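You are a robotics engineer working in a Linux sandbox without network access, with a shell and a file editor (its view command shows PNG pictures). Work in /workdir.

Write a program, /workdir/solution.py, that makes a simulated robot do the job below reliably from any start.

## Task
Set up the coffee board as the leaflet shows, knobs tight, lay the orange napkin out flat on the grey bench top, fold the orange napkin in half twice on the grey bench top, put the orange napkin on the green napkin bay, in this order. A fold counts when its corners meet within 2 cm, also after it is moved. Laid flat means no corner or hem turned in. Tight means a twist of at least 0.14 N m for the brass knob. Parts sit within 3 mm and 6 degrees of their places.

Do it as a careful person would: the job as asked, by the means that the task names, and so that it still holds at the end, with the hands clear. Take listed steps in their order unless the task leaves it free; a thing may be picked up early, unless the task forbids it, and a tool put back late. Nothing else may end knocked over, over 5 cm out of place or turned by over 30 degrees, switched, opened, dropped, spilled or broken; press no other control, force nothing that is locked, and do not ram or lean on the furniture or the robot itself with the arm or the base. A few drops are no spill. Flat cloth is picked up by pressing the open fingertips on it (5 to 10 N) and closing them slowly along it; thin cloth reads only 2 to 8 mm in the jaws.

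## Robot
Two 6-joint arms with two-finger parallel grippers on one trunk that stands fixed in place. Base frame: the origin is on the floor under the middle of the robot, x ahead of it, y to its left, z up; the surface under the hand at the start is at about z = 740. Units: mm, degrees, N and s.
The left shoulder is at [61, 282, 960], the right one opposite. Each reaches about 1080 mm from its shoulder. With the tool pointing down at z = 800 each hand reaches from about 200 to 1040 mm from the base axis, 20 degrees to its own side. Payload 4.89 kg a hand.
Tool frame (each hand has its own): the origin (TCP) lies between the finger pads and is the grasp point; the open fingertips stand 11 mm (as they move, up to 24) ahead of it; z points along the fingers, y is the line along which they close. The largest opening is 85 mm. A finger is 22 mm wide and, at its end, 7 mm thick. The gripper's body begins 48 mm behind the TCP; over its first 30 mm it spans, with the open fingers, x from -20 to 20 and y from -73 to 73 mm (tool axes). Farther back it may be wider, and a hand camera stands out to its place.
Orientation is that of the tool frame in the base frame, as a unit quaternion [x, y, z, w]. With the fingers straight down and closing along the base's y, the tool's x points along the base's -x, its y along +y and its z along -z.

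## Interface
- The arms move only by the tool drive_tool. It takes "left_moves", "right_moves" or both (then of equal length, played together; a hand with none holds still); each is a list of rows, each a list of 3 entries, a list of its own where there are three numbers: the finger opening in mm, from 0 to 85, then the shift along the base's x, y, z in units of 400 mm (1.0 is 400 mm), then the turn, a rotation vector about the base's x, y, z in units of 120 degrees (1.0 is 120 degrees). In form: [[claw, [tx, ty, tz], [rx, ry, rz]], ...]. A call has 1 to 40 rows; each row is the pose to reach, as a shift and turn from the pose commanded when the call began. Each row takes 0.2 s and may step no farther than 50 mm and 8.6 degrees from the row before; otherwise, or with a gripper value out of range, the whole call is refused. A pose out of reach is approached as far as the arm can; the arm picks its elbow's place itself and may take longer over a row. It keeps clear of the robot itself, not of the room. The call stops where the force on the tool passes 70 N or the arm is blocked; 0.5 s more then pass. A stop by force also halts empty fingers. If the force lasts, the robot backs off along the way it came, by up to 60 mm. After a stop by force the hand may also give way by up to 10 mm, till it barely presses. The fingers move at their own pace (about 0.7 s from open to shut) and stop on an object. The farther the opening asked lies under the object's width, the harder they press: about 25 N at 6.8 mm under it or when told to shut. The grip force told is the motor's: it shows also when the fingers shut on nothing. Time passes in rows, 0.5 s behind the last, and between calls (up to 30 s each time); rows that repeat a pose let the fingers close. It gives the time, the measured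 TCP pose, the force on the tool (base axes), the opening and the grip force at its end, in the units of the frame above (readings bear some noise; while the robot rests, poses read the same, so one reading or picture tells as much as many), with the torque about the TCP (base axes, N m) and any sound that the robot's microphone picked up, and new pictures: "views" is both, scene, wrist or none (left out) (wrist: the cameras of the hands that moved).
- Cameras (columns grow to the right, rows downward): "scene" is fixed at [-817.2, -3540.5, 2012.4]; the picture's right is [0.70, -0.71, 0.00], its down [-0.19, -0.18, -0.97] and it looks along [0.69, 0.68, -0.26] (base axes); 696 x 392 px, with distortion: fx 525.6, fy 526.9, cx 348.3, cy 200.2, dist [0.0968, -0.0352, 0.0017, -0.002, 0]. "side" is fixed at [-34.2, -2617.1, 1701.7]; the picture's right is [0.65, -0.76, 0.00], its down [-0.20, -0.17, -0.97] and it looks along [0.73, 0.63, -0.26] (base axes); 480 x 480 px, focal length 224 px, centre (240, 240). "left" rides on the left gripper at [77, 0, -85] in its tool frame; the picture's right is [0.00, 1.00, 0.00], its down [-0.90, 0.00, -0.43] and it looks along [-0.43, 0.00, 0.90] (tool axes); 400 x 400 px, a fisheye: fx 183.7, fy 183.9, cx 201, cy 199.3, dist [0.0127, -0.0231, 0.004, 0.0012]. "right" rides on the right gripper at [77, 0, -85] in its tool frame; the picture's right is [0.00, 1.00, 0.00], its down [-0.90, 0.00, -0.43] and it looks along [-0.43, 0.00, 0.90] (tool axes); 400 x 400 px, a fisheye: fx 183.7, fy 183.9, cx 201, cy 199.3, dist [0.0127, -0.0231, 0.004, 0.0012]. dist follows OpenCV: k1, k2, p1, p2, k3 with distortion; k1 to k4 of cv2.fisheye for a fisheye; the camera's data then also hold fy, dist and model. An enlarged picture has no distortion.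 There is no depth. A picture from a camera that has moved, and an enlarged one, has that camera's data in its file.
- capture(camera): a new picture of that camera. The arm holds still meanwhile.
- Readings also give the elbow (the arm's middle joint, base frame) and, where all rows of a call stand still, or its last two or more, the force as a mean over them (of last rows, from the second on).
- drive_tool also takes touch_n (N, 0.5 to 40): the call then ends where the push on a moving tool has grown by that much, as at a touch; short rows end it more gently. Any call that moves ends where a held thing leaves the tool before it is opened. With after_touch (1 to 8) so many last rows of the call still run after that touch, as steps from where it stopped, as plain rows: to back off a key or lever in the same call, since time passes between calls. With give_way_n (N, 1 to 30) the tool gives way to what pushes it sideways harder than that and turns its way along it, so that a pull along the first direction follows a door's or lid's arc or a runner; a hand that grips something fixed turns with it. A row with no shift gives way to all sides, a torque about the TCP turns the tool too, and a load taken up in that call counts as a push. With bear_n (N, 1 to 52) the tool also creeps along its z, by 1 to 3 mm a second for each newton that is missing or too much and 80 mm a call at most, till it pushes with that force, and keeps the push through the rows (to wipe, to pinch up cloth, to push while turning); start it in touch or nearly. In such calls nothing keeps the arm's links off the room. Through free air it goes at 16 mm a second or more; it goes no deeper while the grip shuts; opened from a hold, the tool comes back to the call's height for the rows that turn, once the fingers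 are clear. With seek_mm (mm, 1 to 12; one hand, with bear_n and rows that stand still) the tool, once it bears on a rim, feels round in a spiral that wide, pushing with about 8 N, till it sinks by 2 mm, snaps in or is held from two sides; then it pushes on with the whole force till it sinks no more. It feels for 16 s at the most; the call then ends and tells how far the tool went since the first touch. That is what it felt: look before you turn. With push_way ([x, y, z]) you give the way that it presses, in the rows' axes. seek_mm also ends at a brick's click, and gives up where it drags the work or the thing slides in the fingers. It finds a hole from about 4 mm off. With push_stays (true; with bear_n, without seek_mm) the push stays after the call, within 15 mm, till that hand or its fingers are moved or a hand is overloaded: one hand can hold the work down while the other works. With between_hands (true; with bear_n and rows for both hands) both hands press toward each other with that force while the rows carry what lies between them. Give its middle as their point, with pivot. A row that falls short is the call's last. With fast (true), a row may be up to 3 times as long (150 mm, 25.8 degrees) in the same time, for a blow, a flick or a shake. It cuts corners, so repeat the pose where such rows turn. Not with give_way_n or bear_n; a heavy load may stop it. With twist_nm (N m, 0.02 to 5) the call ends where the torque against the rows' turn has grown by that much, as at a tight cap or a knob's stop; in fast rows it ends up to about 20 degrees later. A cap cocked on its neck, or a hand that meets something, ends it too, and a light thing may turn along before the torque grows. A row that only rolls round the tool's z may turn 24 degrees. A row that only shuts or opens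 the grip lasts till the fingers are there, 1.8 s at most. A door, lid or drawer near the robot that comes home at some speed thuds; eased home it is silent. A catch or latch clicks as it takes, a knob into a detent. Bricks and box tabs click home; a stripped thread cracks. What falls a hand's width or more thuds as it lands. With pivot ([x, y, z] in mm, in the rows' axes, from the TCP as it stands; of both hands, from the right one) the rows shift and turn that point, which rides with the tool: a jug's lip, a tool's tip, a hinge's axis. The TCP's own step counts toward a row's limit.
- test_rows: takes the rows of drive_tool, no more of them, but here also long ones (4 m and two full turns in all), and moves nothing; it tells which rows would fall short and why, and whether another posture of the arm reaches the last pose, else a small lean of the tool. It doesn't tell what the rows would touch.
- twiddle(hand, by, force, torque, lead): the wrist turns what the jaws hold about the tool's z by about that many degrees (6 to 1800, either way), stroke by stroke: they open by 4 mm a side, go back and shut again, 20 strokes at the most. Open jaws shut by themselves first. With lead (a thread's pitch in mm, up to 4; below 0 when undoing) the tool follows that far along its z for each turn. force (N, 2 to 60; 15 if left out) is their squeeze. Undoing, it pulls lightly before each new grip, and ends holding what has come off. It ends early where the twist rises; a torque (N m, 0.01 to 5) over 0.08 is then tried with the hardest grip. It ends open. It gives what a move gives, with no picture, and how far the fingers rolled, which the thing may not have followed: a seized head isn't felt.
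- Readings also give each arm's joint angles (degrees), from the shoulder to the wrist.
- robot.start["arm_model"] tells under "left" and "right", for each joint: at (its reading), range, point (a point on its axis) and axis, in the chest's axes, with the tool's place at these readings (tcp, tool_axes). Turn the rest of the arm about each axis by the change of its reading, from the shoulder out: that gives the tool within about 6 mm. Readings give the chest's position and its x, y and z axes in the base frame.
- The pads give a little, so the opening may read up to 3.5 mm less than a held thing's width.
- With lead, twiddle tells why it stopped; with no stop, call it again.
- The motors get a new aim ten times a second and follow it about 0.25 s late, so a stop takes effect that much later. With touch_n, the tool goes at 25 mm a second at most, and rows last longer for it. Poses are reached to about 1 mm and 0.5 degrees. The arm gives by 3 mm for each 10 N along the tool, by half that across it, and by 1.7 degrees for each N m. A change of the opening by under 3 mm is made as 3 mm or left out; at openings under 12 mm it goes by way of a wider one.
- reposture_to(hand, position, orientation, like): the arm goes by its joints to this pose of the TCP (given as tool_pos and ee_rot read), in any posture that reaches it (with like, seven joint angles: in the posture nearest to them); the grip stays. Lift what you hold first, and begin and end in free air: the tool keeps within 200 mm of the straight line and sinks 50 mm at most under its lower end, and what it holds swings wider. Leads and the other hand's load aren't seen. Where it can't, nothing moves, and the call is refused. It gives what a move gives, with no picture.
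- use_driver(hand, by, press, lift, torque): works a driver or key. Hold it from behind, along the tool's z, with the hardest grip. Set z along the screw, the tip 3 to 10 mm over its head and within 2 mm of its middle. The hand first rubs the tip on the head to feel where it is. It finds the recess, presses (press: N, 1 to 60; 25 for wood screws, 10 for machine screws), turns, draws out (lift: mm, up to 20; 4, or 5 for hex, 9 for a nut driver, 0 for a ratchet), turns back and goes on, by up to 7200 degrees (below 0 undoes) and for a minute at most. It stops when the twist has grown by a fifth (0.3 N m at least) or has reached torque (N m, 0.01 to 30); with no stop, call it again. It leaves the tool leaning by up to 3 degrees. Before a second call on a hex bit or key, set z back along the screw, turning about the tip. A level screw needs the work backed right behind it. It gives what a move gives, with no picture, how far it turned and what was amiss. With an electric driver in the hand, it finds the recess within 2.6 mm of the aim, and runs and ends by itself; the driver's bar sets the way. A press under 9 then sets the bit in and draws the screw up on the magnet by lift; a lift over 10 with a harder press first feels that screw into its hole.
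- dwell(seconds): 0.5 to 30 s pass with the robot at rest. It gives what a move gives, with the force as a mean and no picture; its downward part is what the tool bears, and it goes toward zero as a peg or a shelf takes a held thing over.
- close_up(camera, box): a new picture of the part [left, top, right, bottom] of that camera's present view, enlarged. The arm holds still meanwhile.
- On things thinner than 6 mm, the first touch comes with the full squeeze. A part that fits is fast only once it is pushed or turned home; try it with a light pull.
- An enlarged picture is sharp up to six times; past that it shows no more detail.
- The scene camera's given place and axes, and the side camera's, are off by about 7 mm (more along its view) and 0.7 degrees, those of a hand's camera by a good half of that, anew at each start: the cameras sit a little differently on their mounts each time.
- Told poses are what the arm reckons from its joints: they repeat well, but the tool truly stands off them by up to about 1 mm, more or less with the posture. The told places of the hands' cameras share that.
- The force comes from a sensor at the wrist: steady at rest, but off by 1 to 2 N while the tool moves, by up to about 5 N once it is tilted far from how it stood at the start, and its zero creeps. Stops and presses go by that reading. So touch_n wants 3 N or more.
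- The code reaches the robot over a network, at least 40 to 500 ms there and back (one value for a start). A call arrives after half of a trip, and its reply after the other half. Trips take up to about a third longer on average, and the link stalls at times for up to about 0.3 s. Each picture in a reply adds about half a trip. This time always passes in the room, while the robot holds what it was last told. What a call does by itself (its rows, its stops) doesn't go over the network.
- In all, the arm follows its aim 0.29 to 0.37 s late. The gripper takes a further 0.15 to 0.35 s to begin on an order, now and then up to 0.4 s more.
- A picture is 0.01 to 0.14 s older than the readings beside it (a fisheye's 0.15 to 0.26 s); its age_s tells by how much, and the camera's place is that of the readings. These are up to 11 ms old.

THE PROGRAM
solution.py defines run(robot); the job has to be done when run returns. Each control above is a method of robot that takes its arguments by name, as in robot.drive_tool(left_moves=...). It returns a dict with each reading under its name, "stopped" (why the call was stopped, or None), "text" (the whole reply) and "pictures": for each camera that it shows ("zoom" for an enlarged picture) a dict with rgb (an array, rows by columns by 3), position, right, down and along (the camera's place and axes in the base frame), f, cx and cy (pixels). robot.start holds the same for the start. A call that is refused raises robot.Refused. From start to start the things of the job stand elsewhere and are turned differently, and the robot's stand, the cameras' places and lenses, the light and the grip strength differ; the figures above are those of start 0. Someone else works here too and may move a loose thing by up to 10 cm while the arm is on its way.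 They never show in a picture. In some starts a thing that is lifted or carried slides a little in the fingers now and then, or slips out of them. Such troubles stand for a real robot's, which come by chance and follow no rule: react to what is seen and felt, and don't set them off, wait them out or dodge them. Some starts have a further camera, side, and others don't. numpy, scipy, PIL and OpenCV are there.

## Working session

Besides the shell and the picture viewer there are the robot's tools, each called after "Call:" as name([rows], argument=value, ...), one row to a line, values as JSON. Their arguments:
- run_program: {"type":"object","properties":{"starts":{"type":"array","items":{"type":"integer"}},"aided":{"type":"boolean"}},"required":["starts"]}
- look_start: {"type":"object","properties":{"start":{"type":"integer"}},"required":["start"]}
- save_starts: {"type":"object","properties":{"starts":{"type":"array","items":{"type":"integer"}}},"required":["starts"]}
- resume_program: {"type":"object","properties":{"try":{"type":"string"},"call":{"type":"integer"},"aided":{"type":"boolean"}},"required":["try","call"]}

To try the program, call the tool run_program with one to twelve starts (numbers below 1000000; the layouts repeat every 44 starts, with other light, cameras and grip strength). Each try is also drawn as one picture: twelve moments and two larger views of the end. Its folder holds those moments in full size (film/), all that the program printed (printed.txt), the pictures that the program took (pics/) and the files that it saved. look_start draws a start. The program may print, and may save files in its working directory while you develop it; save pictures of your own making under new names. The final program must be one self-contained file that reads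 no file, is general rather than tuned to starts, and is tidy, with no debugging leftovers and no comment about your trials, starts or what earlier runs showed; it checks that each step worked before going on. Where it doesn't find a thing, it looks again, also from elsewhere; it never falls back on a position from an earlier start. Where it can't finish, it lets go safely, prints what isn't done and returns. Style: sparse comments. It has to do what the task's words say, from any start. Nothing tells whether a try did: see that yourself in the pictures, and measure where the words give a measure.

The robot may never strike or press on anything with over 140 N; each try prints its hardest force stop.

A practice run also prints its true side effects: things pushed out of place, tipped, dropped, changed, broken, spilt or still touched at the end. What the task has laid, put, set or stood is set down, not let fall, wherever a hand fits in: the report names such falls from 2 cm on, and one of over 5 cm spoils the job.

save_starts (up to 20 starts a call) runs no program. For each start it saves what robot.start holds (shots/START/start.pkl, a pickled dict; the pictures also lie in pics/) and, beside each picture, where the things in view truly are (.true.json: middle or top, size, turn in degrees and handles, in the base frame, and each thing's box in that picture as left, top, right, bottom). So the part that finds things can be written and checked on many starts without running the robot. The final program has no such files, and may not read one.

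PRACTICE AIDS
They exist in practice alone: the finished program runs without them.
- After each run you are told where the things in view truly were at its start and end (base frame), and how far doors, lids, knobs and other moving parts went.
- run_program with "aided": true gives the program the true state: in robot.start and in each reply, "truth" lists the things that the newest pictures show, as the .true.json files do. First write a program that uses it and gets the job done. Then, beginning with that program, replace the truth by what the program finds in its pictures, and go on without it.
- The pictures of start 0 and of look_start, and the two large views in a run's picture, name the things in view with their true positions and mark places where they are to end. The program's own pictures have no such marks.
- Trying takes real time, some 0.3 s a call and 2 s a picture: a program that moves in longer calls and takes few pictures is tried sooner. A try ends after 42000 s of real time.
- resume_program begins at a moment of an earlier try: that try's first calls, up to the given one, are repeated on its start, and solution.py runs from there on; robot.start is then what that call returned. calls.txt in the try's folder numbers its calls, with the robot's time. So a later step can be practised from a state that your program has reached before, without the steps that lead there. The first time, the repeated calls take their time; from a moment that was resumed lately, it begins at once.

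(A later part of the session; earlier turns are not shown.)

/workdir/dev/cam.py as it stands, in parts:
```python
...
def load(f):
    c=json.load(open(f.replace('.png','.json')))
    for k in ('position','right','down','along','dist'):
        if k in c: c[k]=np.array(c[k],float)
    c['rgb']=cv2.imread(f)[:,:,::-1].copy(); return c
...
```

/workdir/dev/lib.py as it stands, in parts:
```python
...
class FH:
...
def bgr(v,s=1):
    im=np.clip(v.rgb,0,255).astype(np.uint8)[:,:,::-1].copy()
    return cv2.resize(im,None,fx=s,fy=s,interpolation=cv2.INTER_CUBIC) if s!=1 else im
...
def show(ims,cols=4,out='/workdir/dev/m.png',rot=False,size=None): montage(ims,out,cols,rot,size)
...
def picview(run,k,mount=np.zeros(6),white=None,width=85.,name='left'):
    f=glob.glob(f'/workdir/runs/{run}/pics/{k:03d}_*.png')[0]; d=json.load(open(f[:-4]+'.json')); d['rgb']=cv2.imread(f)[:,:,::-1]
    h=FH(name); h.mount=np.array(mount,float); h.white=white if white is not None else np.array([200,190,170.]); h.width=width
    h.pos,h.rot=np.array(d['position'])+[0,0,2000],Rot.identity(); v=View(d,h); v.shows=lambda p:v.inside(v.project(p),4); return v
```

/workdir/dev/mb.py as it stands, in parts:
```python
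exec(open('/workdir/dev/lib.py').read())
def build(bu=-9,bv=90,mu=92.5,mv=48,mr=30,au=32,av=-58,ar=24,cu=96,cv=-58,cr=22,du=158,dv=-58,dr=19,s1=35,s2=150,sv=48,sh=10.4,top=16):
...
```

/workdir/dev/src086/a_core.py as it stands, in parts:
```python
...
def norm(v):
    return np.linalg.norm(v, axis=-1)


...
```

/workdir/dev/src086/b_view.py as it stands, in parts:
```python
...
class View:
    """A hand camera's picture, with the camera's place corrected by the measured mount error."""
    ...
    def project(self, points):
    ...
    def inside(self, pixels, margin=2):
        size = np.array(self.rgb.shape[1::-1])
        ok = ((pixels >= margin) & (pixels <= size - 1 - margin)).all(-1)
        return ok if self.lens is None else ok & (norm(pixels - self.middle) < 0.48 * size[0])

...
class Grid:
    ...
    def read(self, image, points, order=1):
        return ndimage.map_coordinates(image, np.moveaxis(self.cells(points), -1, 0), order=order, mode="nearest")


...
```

```bash
cd /workdir; cat runs/086_start155/printed.txt; grep -n "twiddle" runs/086_start155/calls.txt | cut -c1-300; head -5 runs/086_start155/calls.txt | cut -c1-300; grep -n "twiddle" runs/086_start161/calls.txt | cut -c1-300; ls runs/086_start155 runs/086_start155/pics | head -30; cat src/f_search.py
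```

```text
267:267 605.9 s twiddle
268:268 668.4 s twiddle
269:269 703.5 s twiddle
1 1.3 s drive_tool
2 5.0 s drive_tool
3 7.9 s drive_tool
4 8.3 s capture
5 9.6 s close_up
runs/086_start155:
calls.txt
film
film.png
pics
printed.txt
solution.py

runs/086_start155/pics:
000_left.json
000_left.png
000_right.json
000_right.png
000_scene.json
000_scene.png
000_side.json
000_side.png
005_left.json
005_left.png
006_zoom.json
006_zoom.png
007_zoom.json
007_zoom.png
010_zoom.json
010_zoom.png
012_zoom.json
012_zoom.png
015_zoom.json
015_zoom.png
019_zoom.json
# ---------------------------------------------------------------- finding what has fallen or been moved

def sphere(kind, middle):
    """Points that take in a thing with this middle, however it lies."""
    reach = np.hypot(norm(kind.points[:, :2]).max(), kind.height / 2) * 1.3 + 8
    return np.r_[ring(middle, reach), ring(middle + 0.6 * reach * UP, 0.8 * reach)]


def perched(kind, middle):
    """Whether a thing with this middle must lie on top of other parts."""
    return middle[2] > BENCH + 14 + kind.height / 2 + kind.radius


def buried(scene, kind, middle):
    """Whether a thing with this middle would lie within another; the bridge can, with a post through its hole."""
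    return scene.inside(middle, scene.all(POST) if kind.upright is BRIDGE else ()) and not perched(kind, middle)


def refit(kind, views, place, shift=(0, 0, 0), turn=(0, 0, 0)):
    """Fits the thing in all its freedoms, after nudging it about its middle; gives its support and place."""
    centre = Place(kind.middle(place), heading(place.axis))
    start = centre * Place(shift, Rot.from_rotvec(turn, degrees=True)) * centre.inverse() * place
    reaches = np.minimum((4, 2.5, 1.5, 1), max(kind.radius, kind.height / 2) / 5)
    place = fit(kind.edges, start, views, doubt(kind, 3, 5, 3, 5), reaches, Place(kind.middle(start), start.rot))
    singly = [fit(kind.edges, place, [view], doubt(kind, 0.5, 0.5, 0.5, 0.5), (1, 0.5)) for view in views]
    score = np.mean([support(kind.edges, own, view) for own, view in zip(singly, views)])
    for own, view in zip(singly, views) if kind.upright.marks else ():
        marks = own.world(np.concatenate([mark(own.local(view.eye)) for mark in kind.upright.marks]))
        if len(marks) and score > 0.5:
            score += 0.5 / len(views) * (match(view, marks, 0.7)[2].mean() - 0.55)
    return score - 0.12 * (place.lean > 100 and kind.upright not in (KNOB, POST)), place  # pots fall foot first


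def likeliest(pairs):
    return max(pairs, key=lambda pair: pair[0])


def polish(kind, views, starts):
    """The best fit near any of these places, with its support."""
    pair, steps = likeliest(refit(kind, views, start) for start in starts), np.r_[np.eye(3), -np.eye(3)]
    for size in np.array([0.5, 0.25]) * min(kind.radius, 25):
        lying = pair[1].lean > 15 and kind.upright is not BRIDGE
        pair = likeliest([pair] + [refit(kind, views, pair[1], size * step) for step in steps])
        turns = *(min(12, 700 / kind.height) * steps), (0, 180 * lying, 0), (0, 0, 90), (0, 0, -90)
        pair = likeliest([pair] + [refit(kind, views, pair[1], turn=turn) for turn in turns])
        if kind.upright is POST and lying:
            pair = likeliest([pair, refit(kind, views, pair[1], (-20, 0, 0), (0, 180, 0))])
    return pair


def any_pose(kind, views, middle, hints=()):
    """How a thing lies that has its middle near this point, and how well the views bear that out."""
    areas = [np.clip(view.lift(view.project(sphere(kind, middle)), BENCH), middle - 300, middle + 300) for view in views]
    charts = [Chart(view, Grid(area.min(0) - 20, area.max(0) + 20, 1.0)) for view, area in zip(views, areas)]
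    found, region = [polish(kind, views, hints)] if hints else [], Grid.around(middle, 18 + kind.height / 3, 1.5)
    for lean in kind.upright.leans:
        yaws = np.arange(0, 360 if lean % 180 else kind.period or 1, 6.7)
        levels = [BENCH] if lean else BENCH + np.array([0, 8, 16])
        if perched(kind, middle):
            levels = middle[2] - kind.middle(resting(kind, lean))[2] + np.array([-10, 0, 10])
        tries = [(kind, charts[0], yaws[k:k + 3]) for k in range(0, len(yaws), 3)]
        tries += [(kind.upright, chart, yaws) for chart in charts if not lean]
        found.append(polish(kind, views, [chart.search(model, region, z, sector, lean=lean)[0][1]
                                          for model, chart, sector in tries for z in levels]))
    log('   poses', middle.round(), [(round(float(s), 2), round(p.lean), round(heading(p.axis))) for s, p in found], 'colour', colouring(kind, likeliest(found)[1], views[0]))  #dev
    return likeliest(found)


def examine(scene, hand, kind, middle):
    """How a thing lies near this point after a look at both its ends, and how well the views bear that out."""
    views = [close_up(hand, sphere(kind, middle))]
    score, place = any_pose(kind, views, middle)
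    keep('first', views[0], (place.pos, place.rot.as_quat(), kind.name))  #dev
    if score < 0.55 or colouring(kind, place, views[0]) < 0.25:
        return 0.0, None
    middle = kind.middle(place)
    level = max(860, middle[2] + max(kind.height / 2, kind.radius) + 45)
    for yaw in (place.yaw if kind.upright is BRIDGE else heading(place.axis)) + np.array([0, 180]):
        pos = within_reach(hand, at(middle - 70 * way(yaw), level), (yaw, 0))
        pos += max(scene.headroom(body(hand, pos, (yaw, 0), 85)), 0) * UP
        travel(scene, hand, within_reach(hand, pos, (yaw, 0)), (yaw, 0), 85)
        view = close_up(hand, sphere(kind, middle))
        views += [view] * int(view.shows(kind.hull(place)).mean() > 0.7)
    sight = unit(views[0].eye - middle)
    score, place = any_pose(kind, views, middle, [Place(place.pos + by * sight, place.rot) for by in range(-24, 25, 4)])
    [keep('end', view, (place.pos, place.rot.as_quat(), kind.name)) for view in views[1:]]  #dev
    return score * (kind.hull(place)[:, 2].min() > BENCH - 5 and not buried(scene, kind, kind.middle(place))), place


def strays(scene, hand, kind, spot):
    """Points round a spot at which a fallen thing may lie: on its level, the bare bench, the napkin, the board or anything low."""
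    view = max(picture(hand), close_up(hand, ring(at(spot, BENCH), 205)), key=lambda view: view.focal[0])
    grid = Grid.around(spot, 300, 2.0)
    keep('strays', view)  #dev
    points = grid.points(BENCH)
    bench = (np.abs(points - scene.centre)[..., :2] < (370, 680)).all(-1)
    whole = Chart(view, grid, bench & view.shows(points))

    def likely(chart, centre, reach, z):
        found = [pair for lean in kind.upright.leans for pair in chart.search(kind, Grid.around(centre, reach, 3.0), z, lean=lean)]
        return [kind.middle(place) for score, place in sorted(found, key=lambda pair: -pair[0]) if score > 0.2]

    middles = likely(whole, spot, 70, spot[2] + 5)[:1] if spot[2] > BENCH + 35 else []
    free, cloth = scene.open_to(view, points), np.zeros(grid.shape, np.uint8)
    for cell in grid.cells(scene.cloth).astype(int):
        cv2.circle(cloth, cell[::-1].tolist(), 7, 1, -1)
    for seen, z, count in ((free & (cloth == 0), BENCH, 2), (free, BENCH + 4, 1),
                           (scene.open_to(view, points, scene.all(BOARD)) & ~free, BENCH + 14, 2),
                           (scene.open_to(view, points, [thing for thing in scene.things if thing.kind.height < 30]), BENCH + 4, 1)):
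        most = len(middles) + count
        for rough in likely(Chart(view, grid, bench & seen), spot, 220, z)[:5]:
            for middle in likely(whole, rough, 45, z)[:1] + [rough] if len(middles) < most else ():
                if all(norm(middle - other) > 25 for other in middles) and not buried(scene, kind, middle):
                    middles.append(middle)
                    log('   stray', middles[-1].round())  #dev
    return middles


def search(scene, kind, near):
    """The place of a thing that may stand or lie anywhere on the bench, or None; a doubtful find waits for a second look."""
    known, best = list(scene.things), (0.68 if kind is POST else 0.63, None)
    spots = sorted(scene.centre + dots((-190, 150), (-480, -160, 160, 480), 0), key=lambda spot: norm(spot - near))
    for spot in [near] + spots:
        hand = scene.bot.left if spot[1] > 60 else scene.bot.right
        look_over(scene, hand, spot)
        scene.scan(hand, [kind])
        standing, scene.things = [thing.place for thing in scene.things[len(known):]], list(known)
        if standing and kind is not KNOB:
            return standing[0]
        for middle in map(kind.middle, standing) if standing else strays(scene, hand, kind.fallen, spot):
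            look_over(scene, hand, spot)
            best = likeliest([best, examine(scene, hand, kind.fallen, middle)])
            if best[0] > 0.77:
                return best[1]
        if best[1] is not None and spot is not near:
            break
    return best[1]


def refind(scene, thing, riders=()):
    """Searches for a thing that is no longer where it was; the riders will have gone with it."""
    log('refind', thing.kind.name)  #dev
    kind, known = thing.kind.upright, scene.things
    if kind is POST:
        follow_holder(scene)
    scene.things = [other for other in known if other not in (thing, *riders)]
    try:
        place = search(scene, kind, at(kind.middle(thing.place), thing.place.pos[2]))
    finally:
        scene.things = known
    if place is None:
        raise Lost(f"the {kind.name} is not to be found on the bench")
    log(' found', kind.name, kind.middle(place), round(place.lean), round(heading(place.axis)), [(x['centre'], x['tilt']) for x in true(scene.bot, {v: k for k, v in _NM.items()}[kind.name])])  #dev
    if norm(place.pos - thing.place.pos) > 15:
        thing.missed = []
    if place.lean < (2.5 if kind is BRIDGE else 8):
        foot = kind.middle(place) - kind.height / 2 * UP
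        thing.kind, thing.place = kind, Place(at(foot, foot[2] if foot[2] > BENCH + 3 else BENCH), place.yaw)
    else:
        thing.kind, thing.place = kind if kind is POST else kind.fallen, place


def follow_holder(scene):
    """Looks whether the post holder has been moved, and with it the posts that stand in it."""
    holder, hand = scene.one(HOLDER), scene.bot.right
    before = holder.place
    posts = [post for post in scene.all(POST) if norm(before.local(post.place.pos)) < 35 and post.place.lean < 8]
    look_over(scene, hand, before.pos - [60, 0, 0])
    place = pinpoint(hand, HOLDER, before, 12, True)
    if place is None:
        refind(scene, holder, posts)
    else:
        holder.place = place
    holder.place = Place(holder.place.pos, before.yaw + wrap(holder.place.yaw - before.yaw, 180))
    for post in posts:
        post.place = holder.place * before.inverse() * post.place
```

```bash
cd /workdir; cat src/e_scene.py; sed -n 225,330p runs/086_start155/calls.txt | awk '{printf "%s:%s:%s ", $1,$2,substr($4,1,5)}'
```

```text
# ---------------------------------------------------------------- what stands where

class Thing:
    """A thing in its place; seat is its place on the board once it is fitted, held its place in the hand."""

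    def __init__(self, kind, place):
        self.kind, self.place, self.seat, self.held, self.gripped = kind, place, None, None, None
        self.home, self.missed = None, []  # where it stood before it was set aside, and the grips that failed

    def gaps(self, points):
        """Level and upright distances of points from each of the thing's solids."""
        local, solids = self.place.local(points)[..., None, :], self.kind.solids
        beyond = np.abs(local[..., :2] - solids[:, :2]) - solids[:, 2:4]
        return norm(np.maximum(beyond, 0)) + np.minimum(beyond.max(-1), 0) - solids[:, 4], local[..., 2] - solids[:, 5]

    def silhouette(self, view):
        return cv2.convexHull(np.clip(view.project(self.place.world(self.kind.shell)), -4000, 4000).astype(np.int32))


def body(hand, pos, turn, opening):
    """Points on the underside of the hand and wrist."""
    half, end = opening / 2, tip(opening)
    finger = np.array([(11, half, end), (11, half + 7, end), (11, half + 13, end - 6), (13, half + 14, end - 38),
                       (15, half + 33, end - 47), (15, half + 32, end - 62), (14, 61 + half / 4.5, end - 85),
                       (19, half + 5, end - 43), (19, half / 2 + 10, end / 2 - 47)])
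    points = [finger * [x, y, 1] for x in (1, 0, -1) for y in (1, -1)]
    points += [dots((-20, 0, 20), (-20, 0, 20), -48), dots((-56, -40, 66, 82), (-15, 0, 15), -84),
               dots((96,), (-14, 14), -105), ring(-102 * UP, 38), ring(-190 * UP, 45, 8)]
    rot = frame(*turn)
    joint, wrist = hand.posture(pos, rot)[3], pos - rot.apply(hand.length * UP)
    shell = np.r_[ring(-35 * UP, 55, 6), [-68 * UP]]
    return np.concatenate([rot.apply(np.concatenate(points)) + pos, joint + shell, (joint + wrist) / 2 + shell])


def doubt(kind, shift=2.0, turn=3.0, rise=0.0, lean=0.0):
    return [shift, shift, rise, lean, lean, turn if kind.period else 0]


def borne_out(kind, place, view, expected):
    """Whether the picture shows the thing there; colours fade in the hand's shadow, so edges do for a known one."""
    edges, colours = support(kind.edges, place, view), colouring(kind, place, view)
    log('   check', kind.name, place.pos, round(place.yaw, 1), edges, colours)  #dev
    keep(kind.name.replace(' ', '_'), view, (place.pos, place.rot.as_quat()))  #dev
    if kind is LEAFLET:
        return edges > 0.4 and edges + colours > 0.95
    if kind is POST:
        return edges > 0.66
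    return edges > 0.61 and (expected or colours > 0.3) or kind is KNOB and min(edges, colours) > 0.44


def by_handle(view, pos):
    """The mug's likely places: turned to where its handle shows redder than what lies to either side."""
    yaws = np.arange(0, 360, 2.0)
    loop = np.array([(r, z) for r in (35, 38, 41) for z in (50.5, 16.5)] + [(44, 48), (44, 19)] + [(45.7, z) for z in range(24, 45, 5)])
    points = pos + loop[:, 1:] * UP + way(yaws - 90)[:, None] * loop[:, :1]
    colours = view.sample(view.project(points)) / view.hand.white
    red = (colours[..., 0] - colours[..., 1]) / (colours[..., 0] + colours[..., 1] + 0.1)
    climb = (view.eye - points) * ((60 - loop[:, 1]) / (view.eye[2] - points[..., 2]))[..., None]
    seen = view.shows(points) & np.all([norm((points + s * climb - pos)[..., :2]) > 30 for s in np.linspace(0, 1, 6)], 0)
    sides = [np.roll(red, by, 0) for by in (-7, 7)]
    contrast = (np.clip(red - (np.maximum(*sides) + np.mean(sides, 0)) / 2, -0.1, 0.3) * seen).sum(1) / np.maximum(seen.sum(1), 6)
    log('   handle', yaws[contrast.argmax()], contrast.max(), np.sort(contrast[np.abs(wrap(yaws - yaws[contrast.argmax()])) > 15])[-1])  #dev
    return [Place(pos, yaws[contrast.argmax()] + by) for by in (0, -4, 4) if contrast.max() > 0.06]


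def pinpoint(hand, kind, guess, reach, expected=False, view=None):
    """The exact place of a thing that should stand near the guess, or None."""
    turns = range(0, 360, 45) if kind is MUG else (0,)
    view = view or close_up(hand, [kind.hull(guess * Place(np.zeros(3), turn), reach / 2 + 3) for turn in turns])
    if guess.lean > 12 or kind.upright is not kind:
        place = fit(kind.edges, guess, [view], [1.5, 1.5, 0.3, 0.5, 0.5, 2], axes=Place(kind.middle(guess)))
        keep('lying', view, (place.pos, place.rot.as_quat(), kind.name))  #dev
        log('   lying', place.pos - guess.pos, support(kind.edges, place, view))  #dev
        return place if support(kind.edges, place, view) > 0.4 else None
    extent = norm(kind.points[:, :2]).max()
    pitch = max(1.0, extent / 70)
    corners = view.lift(view.project(kind.hull(guess, reach + 14)), BENCH)
    corners = np.clip(corners, guess.pos - 500, guess.pos + 500)
    chart = Chart(view, Grid(corners.min(0), corners.max(0), pitch))
    spread = np.degrees(min(reach / extent, 0.75))
    yaws = guess.yaw + np.linspace(-spread, spread, 9) if kind.period else [guess.yaw]
    _, place = chart.search(kind, Grid.around(guess.pos, reach, pitch), guess.pos[2], yaws, 1)[0]
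    slack, reaches = doubt(kind, lean=1.0 * (kind is POST)), np.array([2, 1.2, 0.7, 0.5]) * pitch

    def best(starts):
        return max((fit(kind.edges, start, [view], slack, reaches) for start in starts),
                   key=lambda place: support(kind.edges, place, view), default=None)

    place = best([place, Place(guess.pos, guess.yaw)])
    if kind is MUG:
        place = best(by_handle(view, place.pos))
    if kind is LID and guess.pos[2] > BENCH + 20:
        slack = doubt(kind, rise=0.5, lean=3)
        place = best([place, guess] + [Place(place.pos + 3 * UP, Rot.from_rotvec(8 * axis, degrees=True))
                                       for axis in ring(np.zeros(3), 1, 6) if guess.lean < 3])
    return place if place and borne_out(kind, place, view, expected) else None


class Scene:
    AREA = Grid((400, -480), (1120, 880), 3.0)

    def __init__(self, bot):
        self.bot, self.things, self.cloth, self.fronts = bot, [], np.zeros((0, 3)), []
        self.napkin, self.hems = None, 0.0  # the napkin's middle, and the way that its loose corners point

    @property
    def front(self):
        if not self.fronts:
            raise Trouble("the bench's front edge was not found")
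        return np.median(self.fronts)

    @property
    def centre(self):
        """About the middle of the bench top."""
        return np.array([self.front + 357, self.one(BOARD).place.pos[1] - 200, BENCH])

    def all(self, kind):
        return [thing for thing in self.things if thing.kind.upright is kind]

    def one(self, kind):
        if not self.all(kind):
            raise Trouble(f"the {kind.name} was not found")
        return self.all(kind)[0]

    def move_board(self, place):
        self.one(BOARD).place = place
        for thing in self.things:
            if thing.seat is not None:
                thing.place = place * thing.seat

    def missing(self):
        return [kind for kind, count in COUNTS.items() if len(self.all(kind)) < count]

    def inside(self, point, skip):
        return any((np.maximum(*thing.gaps(point)) < -4).any() for thing in self.things if thing not in skip)

    def room(self, spots, skip=()):
        """Level distance of bench spots from the nearest thing, the napkin and the front edge."""
        gaps = [thing.gaps(spots)[0].min(-1) for thing in self.things if thing not in skip]
        if len(self.cloth):
            gaps.append(norm(spots[..., None, :2] - self.cloth[:, :2]).min(-1) - 12)
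        return np.min(gaps + [spots[..., 0] - self.front - 25], 0)

    def room_for(self, thing, spots, yaw):
        """The gap that would be left round the thing if it stood at these spots."""
        centres, radius = thing.kind.discs
        return self.room(spots[..., None, :] + spin(yaw).apply(centres), [thing]).min(-1) - radius

    def crowding(self, points, skip=()):
        """How tight it is for points that come straight down to these places; infinite if they would touch."""
        if points[:, 2].min() < BENCH + 0.8:
            return np.inf
        cost = 0.0
        for thing in self.things:
            if thing not in skip and norm(thing.place.pos - points[0]) < thing.kind.radius + 380:
                level, upright = thing.gaps(points)
                gap = np.maximum(level, 4 * upright).min()
                cost += np.inf if gap < 2.5 else np.exp(-gap / 8)
        return cost + 0.4 * self.on_cloth(points)

    def on_cloth(self, points):
        """How near low points come to the napkin: 1 on it, 0 far from it."""
        low = points[points[:, 2] < BENCH + 50]
        return np.exp(-norm(low[:, None, :2] - self.cloth[:, :2]).min(initial=1e3) / 15)

    def headroom(self, points, skip=(), margin=18):
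        """By how much the points must be raised to pass over everything near them."""
        need = BENCH + 75 - points[..., 2].min()
        for thing in self.things:
            if thing not in skip:
                level, upright = thing.gaps(points)
                need = max(need, np.where(level < margin, margin - upright, -np.inf).max())
        return need

    def open_to(self, view, points, skip=()):
        """Which points the picture shows, with no known thing before or behind them."""
        hidden = np.zeros(view.rgb.shape[:2], np.uint8)
        for thing in self.things:
            if thing not in skip:
                cv2.fillConvexPoly(hidden, thing.silhouette(view), 255)
        return view.shows(points) & (view.sample(view.project(points), cv2.dilate(hidden, np.ones((5, 5)))) == 0)

    def note_cloth(self, view):
        """Brings what is known of the napkin's place up to date."""
        grid = Grid(self.AREA.low - 40, (1000, 700), 4.0)
        points = grid.points(BENCH + 4)
        orange = self.open_to(view, points) & (likeness(view.tones(points), "orange") > 0.5)
        labels, _ = ndimage.label(ndimage.binary_opening(orange, iterations=2))
        areas = np.bincount(labels[labels > 0], minlength=1) * grid.pitch ** 2
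        kept = self.cloth[~self.open_to(view, self.cloth)] if len(self.cloth) else self.cloth
        self.cloth = np.r_[kept, points[::3, ::3][(areas[labels] > 3000)[::3, ::3]]]

    def note_front(self, view):
        """Finds the bench's front edge: the first long straight edge on the way to the robot."""
        xs, ys = np.arange(380.0, 580, 2), np.arange(-200.0, 200, 8) + view.eye[1]
        best = []
        for slope in np.linspace(-0.08, 0.08, 9):
            points = np.stack(np.broadcast_arrays(xs[:, None] + slope * (ys - ys.mean()), ys, BENCH), -1)
            step = norm(ndimage.gaussian_filter1d(view.tones(points), 1.0, axis=0, order=1))
            sharp = step - ndimage.median_filter(step, (11, 1)) > 0.012
            best.append((sharp & view.shows(points)).sum(1) / np.maximum(view.shows(points).sum(1), 25))
        share = np.max(best, 0)
        lines = xs[share > 0.75]
        if len(lines):
            self.fronts.append(lines[lines > lines.max() - 10].mean())

    def taken(self, kind, place, view):
        """Whether a likely place is merely a known thing, or a drawing on the leaflet."""
        for thing in self.things:
            if kind is LEAFLET:
                if thing.kind is BOARD and thing.place.local(place.pos)[1] < 105:
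                    return True
            elif thing.kind is LEAFLET:
                if cv2.pointPolygonTest(thing.silhouette(view), view.project(place.pos).tolist(), False) > 0:
                    return True
            elif thing.gaps(place.pos)[0].min() < 5 and not (thing.kind is HOLDER and place.pos[2] > BENCH + 3):
                return True
        return False

    def scan(self, hand, kinds=COUNTS):
        """Looks for whatever is still missing in what the hand's camera sees now."""
        view = picture(hand)
        if hand.white is None:
            balance(view)
        keep('scan', view)  #dev
        chart = Chart(view, Grid(self.AREA.low - 40, (1300, 930), 2.0))
        for kind in [kind for kind in self.missing() if kind in kinds]:
            yaws = np.arange(-115, -64, 5.0) if kind in (BOARD, LEAFLET) else [0.0] if kind is POST else None
            found = chart.search(kind, self.AREA, yaws=yaws, most=8)
            if kind is POST:
                found = [(1, holder.place * Place((x, 0, 6))) for holder in self.all(HOLDER) for x in (-28, 28)] + found
            found = [place for score, place in found if score > 0.15 and not self.taken(kind, place, view)]
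            for guess in found[:COUNTS[kind] + 1 + 2 * (kind is POST)]:
                if kind in self.missing() and not self.taken(kind, guess, view) and view.shows(kind.hull(guess)).mean() > 0.6:
                    place = pinpoint(hand, kind, guess, 6 if guess.pos[2] > BENCH else 14)
                    if place is not None and not self.taken(kind, place, view):
                        self.things.append(Thing(kind, place))
        self.note_cloth(view)
        if hand.mount.any():
            self.note_front(view)


225:455.7:drive 226:458.2:drive 227:459.6:drive 228:461.0:drive 229:462.5:drive 230:467.1:drive 231:468.9:drive 232:471.7:drive 233:472.2:close 234:472.8:close 235:478.9:drive 236:479.3:close 237:481.2:drive 238:483.2:drive 239:485.9:drive 240:487.7:drive 241:491.1:drive 242:491.5:close 243:492.2:close 244:494.1:drive 245:496.5:drive 246:501.5:drive 247:503.4:drive 248:505.6:drive 249:506.0:close 250:506.7:close 251:512.2:drive 252:512.6:close 253:515.2:drive 254:517.3:drive 255:519.9:drive 256:521.5:drive 257:526.3:drive 258:526.7:close 259:527.5:close 260:528.1:close 261:530.0:drive 262:532.4:drive 263:533.9:drive 264:535.3:drive 265:537.0:drive 266:541.1:drive 267:605.9:twidd 268:668.4:twidd 269:703.5:twidd 270:705.6:drive 271:708.6:drive 272:709.0:close 273:709.7:close 274:713.1:drive 275:713.5:close 276:715.3:drive 277:717.4:drive 278:720.0:drive 279:721.6:drive 280:725.2:drive 281:725.6:close 282:726.3:close 283:726.9:close 284:728.8:drive 285:731.3:drive 286:732.9:drive 287:734.3:drive 288:735.7:drive 289:741.7:drive 290:743.5:drive 291:745.8:drive 292:746.2:close 293:747.0:close 294:750.9:drive 295:751.3:close 296:753.2:drive 297:755.0:drive 298:757.5:drive 299:759.3:drive 300:763.0:drive 301:763.5:close 302:764.2:close 303:766.0:drive 304:768.5:drive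 305:776.3:drive 306:777.9:drive 307:780.2:drive 308:780.7:close 309:781.3:close 310:786.1:drive 311:786.6:close 312:788.4:drive 313:791.1:drive 314:793.1:drive 315:794.8:drive 316:798.5:drive 317:798.9:close 318:799.6:close 319:801.4:drive 320:803.9:drive 321:805.3:drive 322:806.8:drive 323:808.2:drive 324:812.9:drive 325:814.8:drive 326:817.7:drive 327:818.1:close 328:818.7:close 329:822.0:drive 330:822.4:close 
```

View /workdir/runs/086_start155/film.png

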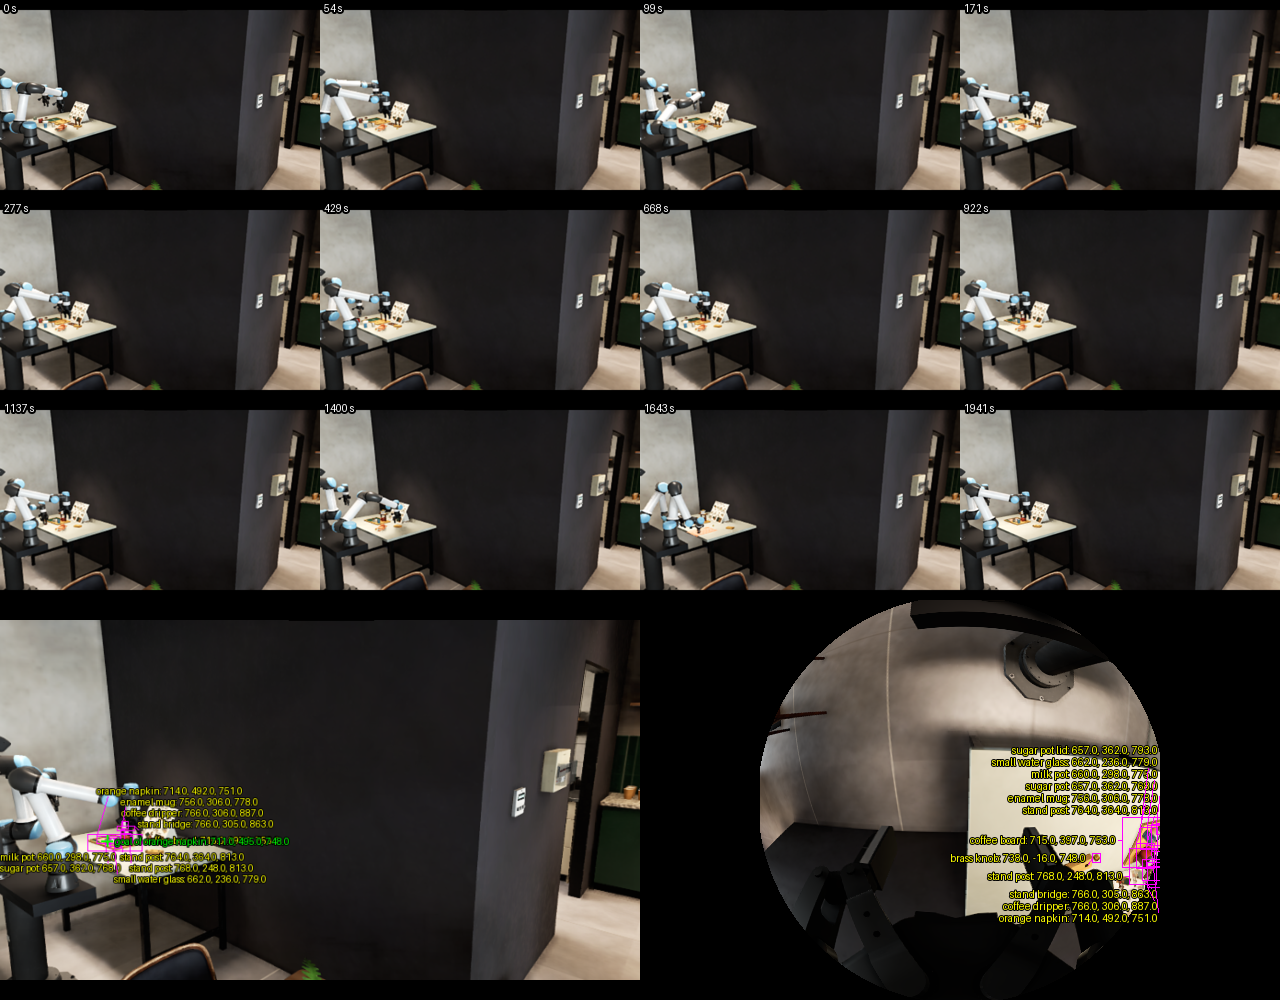

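```bash
cd /workdir; cat src/f_moves.py; cat > /tmp/t.py <<'E'
exec(open('/workdir/dev/lib.py').read())
ims=[]; P=np.array([507,4,748.])
for f in sorted(glob.glob('runs/086_start155/pics/*.png')):
    k=int(os.path.basename(f)[:3])
    if k>140 or 'scene' in f or 'side' in f: continue
    d=json.load(open(f[:-4]+'.json')); d['rgb']=cv2.imread(f)[:,:,::-1]
    h=FH('left'); h.white=np.array([200,190,170.]); h.width=85; h.pos,h.rot=np.array(d['position'])+[0,0,2000],Rot.identity(); v=View(d,h)
    p=v.project(P)
    if v.inside(p,5):
        r=int(max(8,60*v.focal[0]/norm(v.eye-P))); im=cv2.getRectSubPix(bgr(v),(2*r,2*r),tuple(map(float,p))); im=cv2.resize(im,(200,200),interpolation=cv2.INTER_CUBIC)
        cv2.circle(im,(100,100),22,(0,255,0),1); cv2.putText(im,f'{k} {np.round(v.eye).astype(int)}',(2,14),0,.4,(255,0,0)); ims.append(im)
print(len(ims)); show(ims[:18],6)
E
python3 /tmp/t.py
```

```text
# ---------------------------------------------------------------- moving about

def within_reach(hand, pos, turn):
    pos = np.array(pos, float)
    for _ in range(80):
        if hand.posture(pos, frame(*turn))[0] > 4:
            break
        pos += 5 * unit(at(hand.base - pos, 0)) * (1 if norm((pos - hand.base)[:2]) > 600 else -1)
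    return pos


def guarded(reply):
    if reply["stopped"]:
        raise Trouble(f"a move was stopped: {reply['stopped']}")


def way_to(scene, hand, goal, turn, opening=None, load=None):
    """Stops that lead up, across and down to the goal, no higher than the things on the way demand."""
    start, goal = hand.pos, np.asarray(goal, float)
    turns = np.array((list(turn) + [0.0, 0.0])[:3]) + dots((0, 10, -10), (0,), 0)
    turn = hand.unwound(start, hand.turn, goal, min(turns, key=lambda turn: abs(hand.posture(goal, frame(*turn))[1]) > 171))
    level = 0.0
    for s in np.linspace(0, 1, int(max(norm((goal - start)[:2]) / 15, np.abs(turn - hand.turn).max() / 10)) + 2):
        pos, lean = at(start + (goal - start) * s, 900), hand.turn + (turn - hand.turn) * s
        level = max(level, 900 + scene.headroom(body(hand, pos, lean, max(hand.width, opening or 0)), [load]))
        if load is not None:
            slide = np.clip(load.kind.height - load.kind.depth, 18, 32)
            level = max(level, 900 + scene.headroom(load.kind.hull(Place(pos, frame(*lean)) * load.held), [load], slide))
    high = [at(start, max(level, start[2])), at(goal, max(level, goal[2]))]
    return [(within_reach(hand, high[0], hand.turn),), (within_reach(hand, high[1], turn), turn, opening), (goal,), (None,), (None,)]


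def travel(scene, hand, goal, turn, opening=None, load=None):
    guarded(hand.go(*way_to(scene, hand, goal, turn, opening, load)))
    if norm(hand.pos - goal) > 45:
        hand.turn[0] = heading(hand.rot.apply([0, 1, 0])) - 90
        raise Trouble(f"the {hand.name} hand did not get to its place")


def park(scene, hand):
    """Takes a hand out of the other's way."""
    spot = np.array([430.0, 90 + hand.side * 560, 1010.0])
    if norm(hand.pos - spot) > 30:
        travel(scene, hand, spot, (0, 0), 85)


def look_over(scene, hand, spot, yaw=0.0, z=1080.0):
    """Holds the camera high over a spot, or as near to that as the arm reaches."""
    park(scene, hand.other)
    turn = (yaw, np.interp(spot[0], (600, 700), (0, 10)))
    travel(scene, hand, within_reach(hand, at(spot, z) + 60 * way(yaw), turn), turn, 85)


def calibrate(scene, hand):
    """Finds how the camera really sits on the hand, from several views of the board."""
    board = scene.one(BOARD)
    park(scene, hand.other)
    middle, views = board.place.world([93, 0, 16]), []
    for yaw, offset in ((0, (-40, 60, 290)), (75, (10, 70, 190)), (150, (-70, 30, 240)), (-75, (-30, -110, 230)),
                        (0, (20, -90, 180)), (-150, (-90, -10, 210))):
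        pos = within_reach(hand, middle + offset, (yaw, 0))
        if hand.reaches(pos, (yaw, 0), 0):
            travel(scene, hand, pos, (yaw, 0), 85)
            views.append(close_up(hand, ring(middle, 125)))
            keep('cal', views[-1])  #dev
    for start in [board.place.pos, *ring(board.place.pos, 9, 6), *ring(board.place.pos, 18, 10)]:
        place = fit(BOARD.edges, Place(start, board.place.rot), views, [8, 8, 0, 0, 0, 2], (9, 7, 5, 4, 3, 2, 1.2, 0.8, 0.5), mount=True)
        log('calibrated', hand.name, hand.mount, place.pos, place.yaw, np.array([support(BOARD.edges, place, v) for v in views]))  #dev
        if np.mean([support(BOARD.edges, place, view) for view in views]) > 0.8:
            board.place = place
            return True
        hand.mount = np.zeros(6)
    return False


def find_all(scene, kinds=COUNTS):
    """Looks from one place after another until none of these kinds is missing."""
    left, right = scene.bot.hands
    spots = [(left, (700, 300), 0), (right, (780, -120), 0), (left, (600, 560), 20), (right, (620, -150), -20),
             (left, (620, 80), -20), (right, (850, 0), 50), (right, (850, -300), -50), (left, (800, 620), 40),
             (left, (520, 300), 0), (left, (560, 720), 0), (right, (520, -50), 0)]
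    for hand, spot, yaw in spots:
        if not set(kinds) & set(scene.missing()):
            break
        look_over(scene, hand, spot, yaw)
        scene.scan(hand, kinds)
    log('missing', [k.name for k in scene.missing() if k in kinds])  #dev


def survey(scene):
    scene.bot.together(*[[(at(hand.pos, max(hand.pos[2], 1060)), None, 85)] for hand in scene.bot.hands])
    find_all(scene, [BOARD, LEAFLET])
    for hand, spots in zip(scene.bot.hands, ([(580, 200), (580, 500)], [(580, -60), (800, -120)])):
        if not any(calibrate(scene, hand) for _ in range(2)):
            raise Trouble(f"the {hand.name} camera could not be checked against the board")
        for spot in spots:
            look_over(scene, hand, spot)
            scene.scan(hand, [kind for kind in COUNTS if hand.side < 0 or kind not in (HOLDER, POST, KNOB)])
    find_all(scene)


10
```

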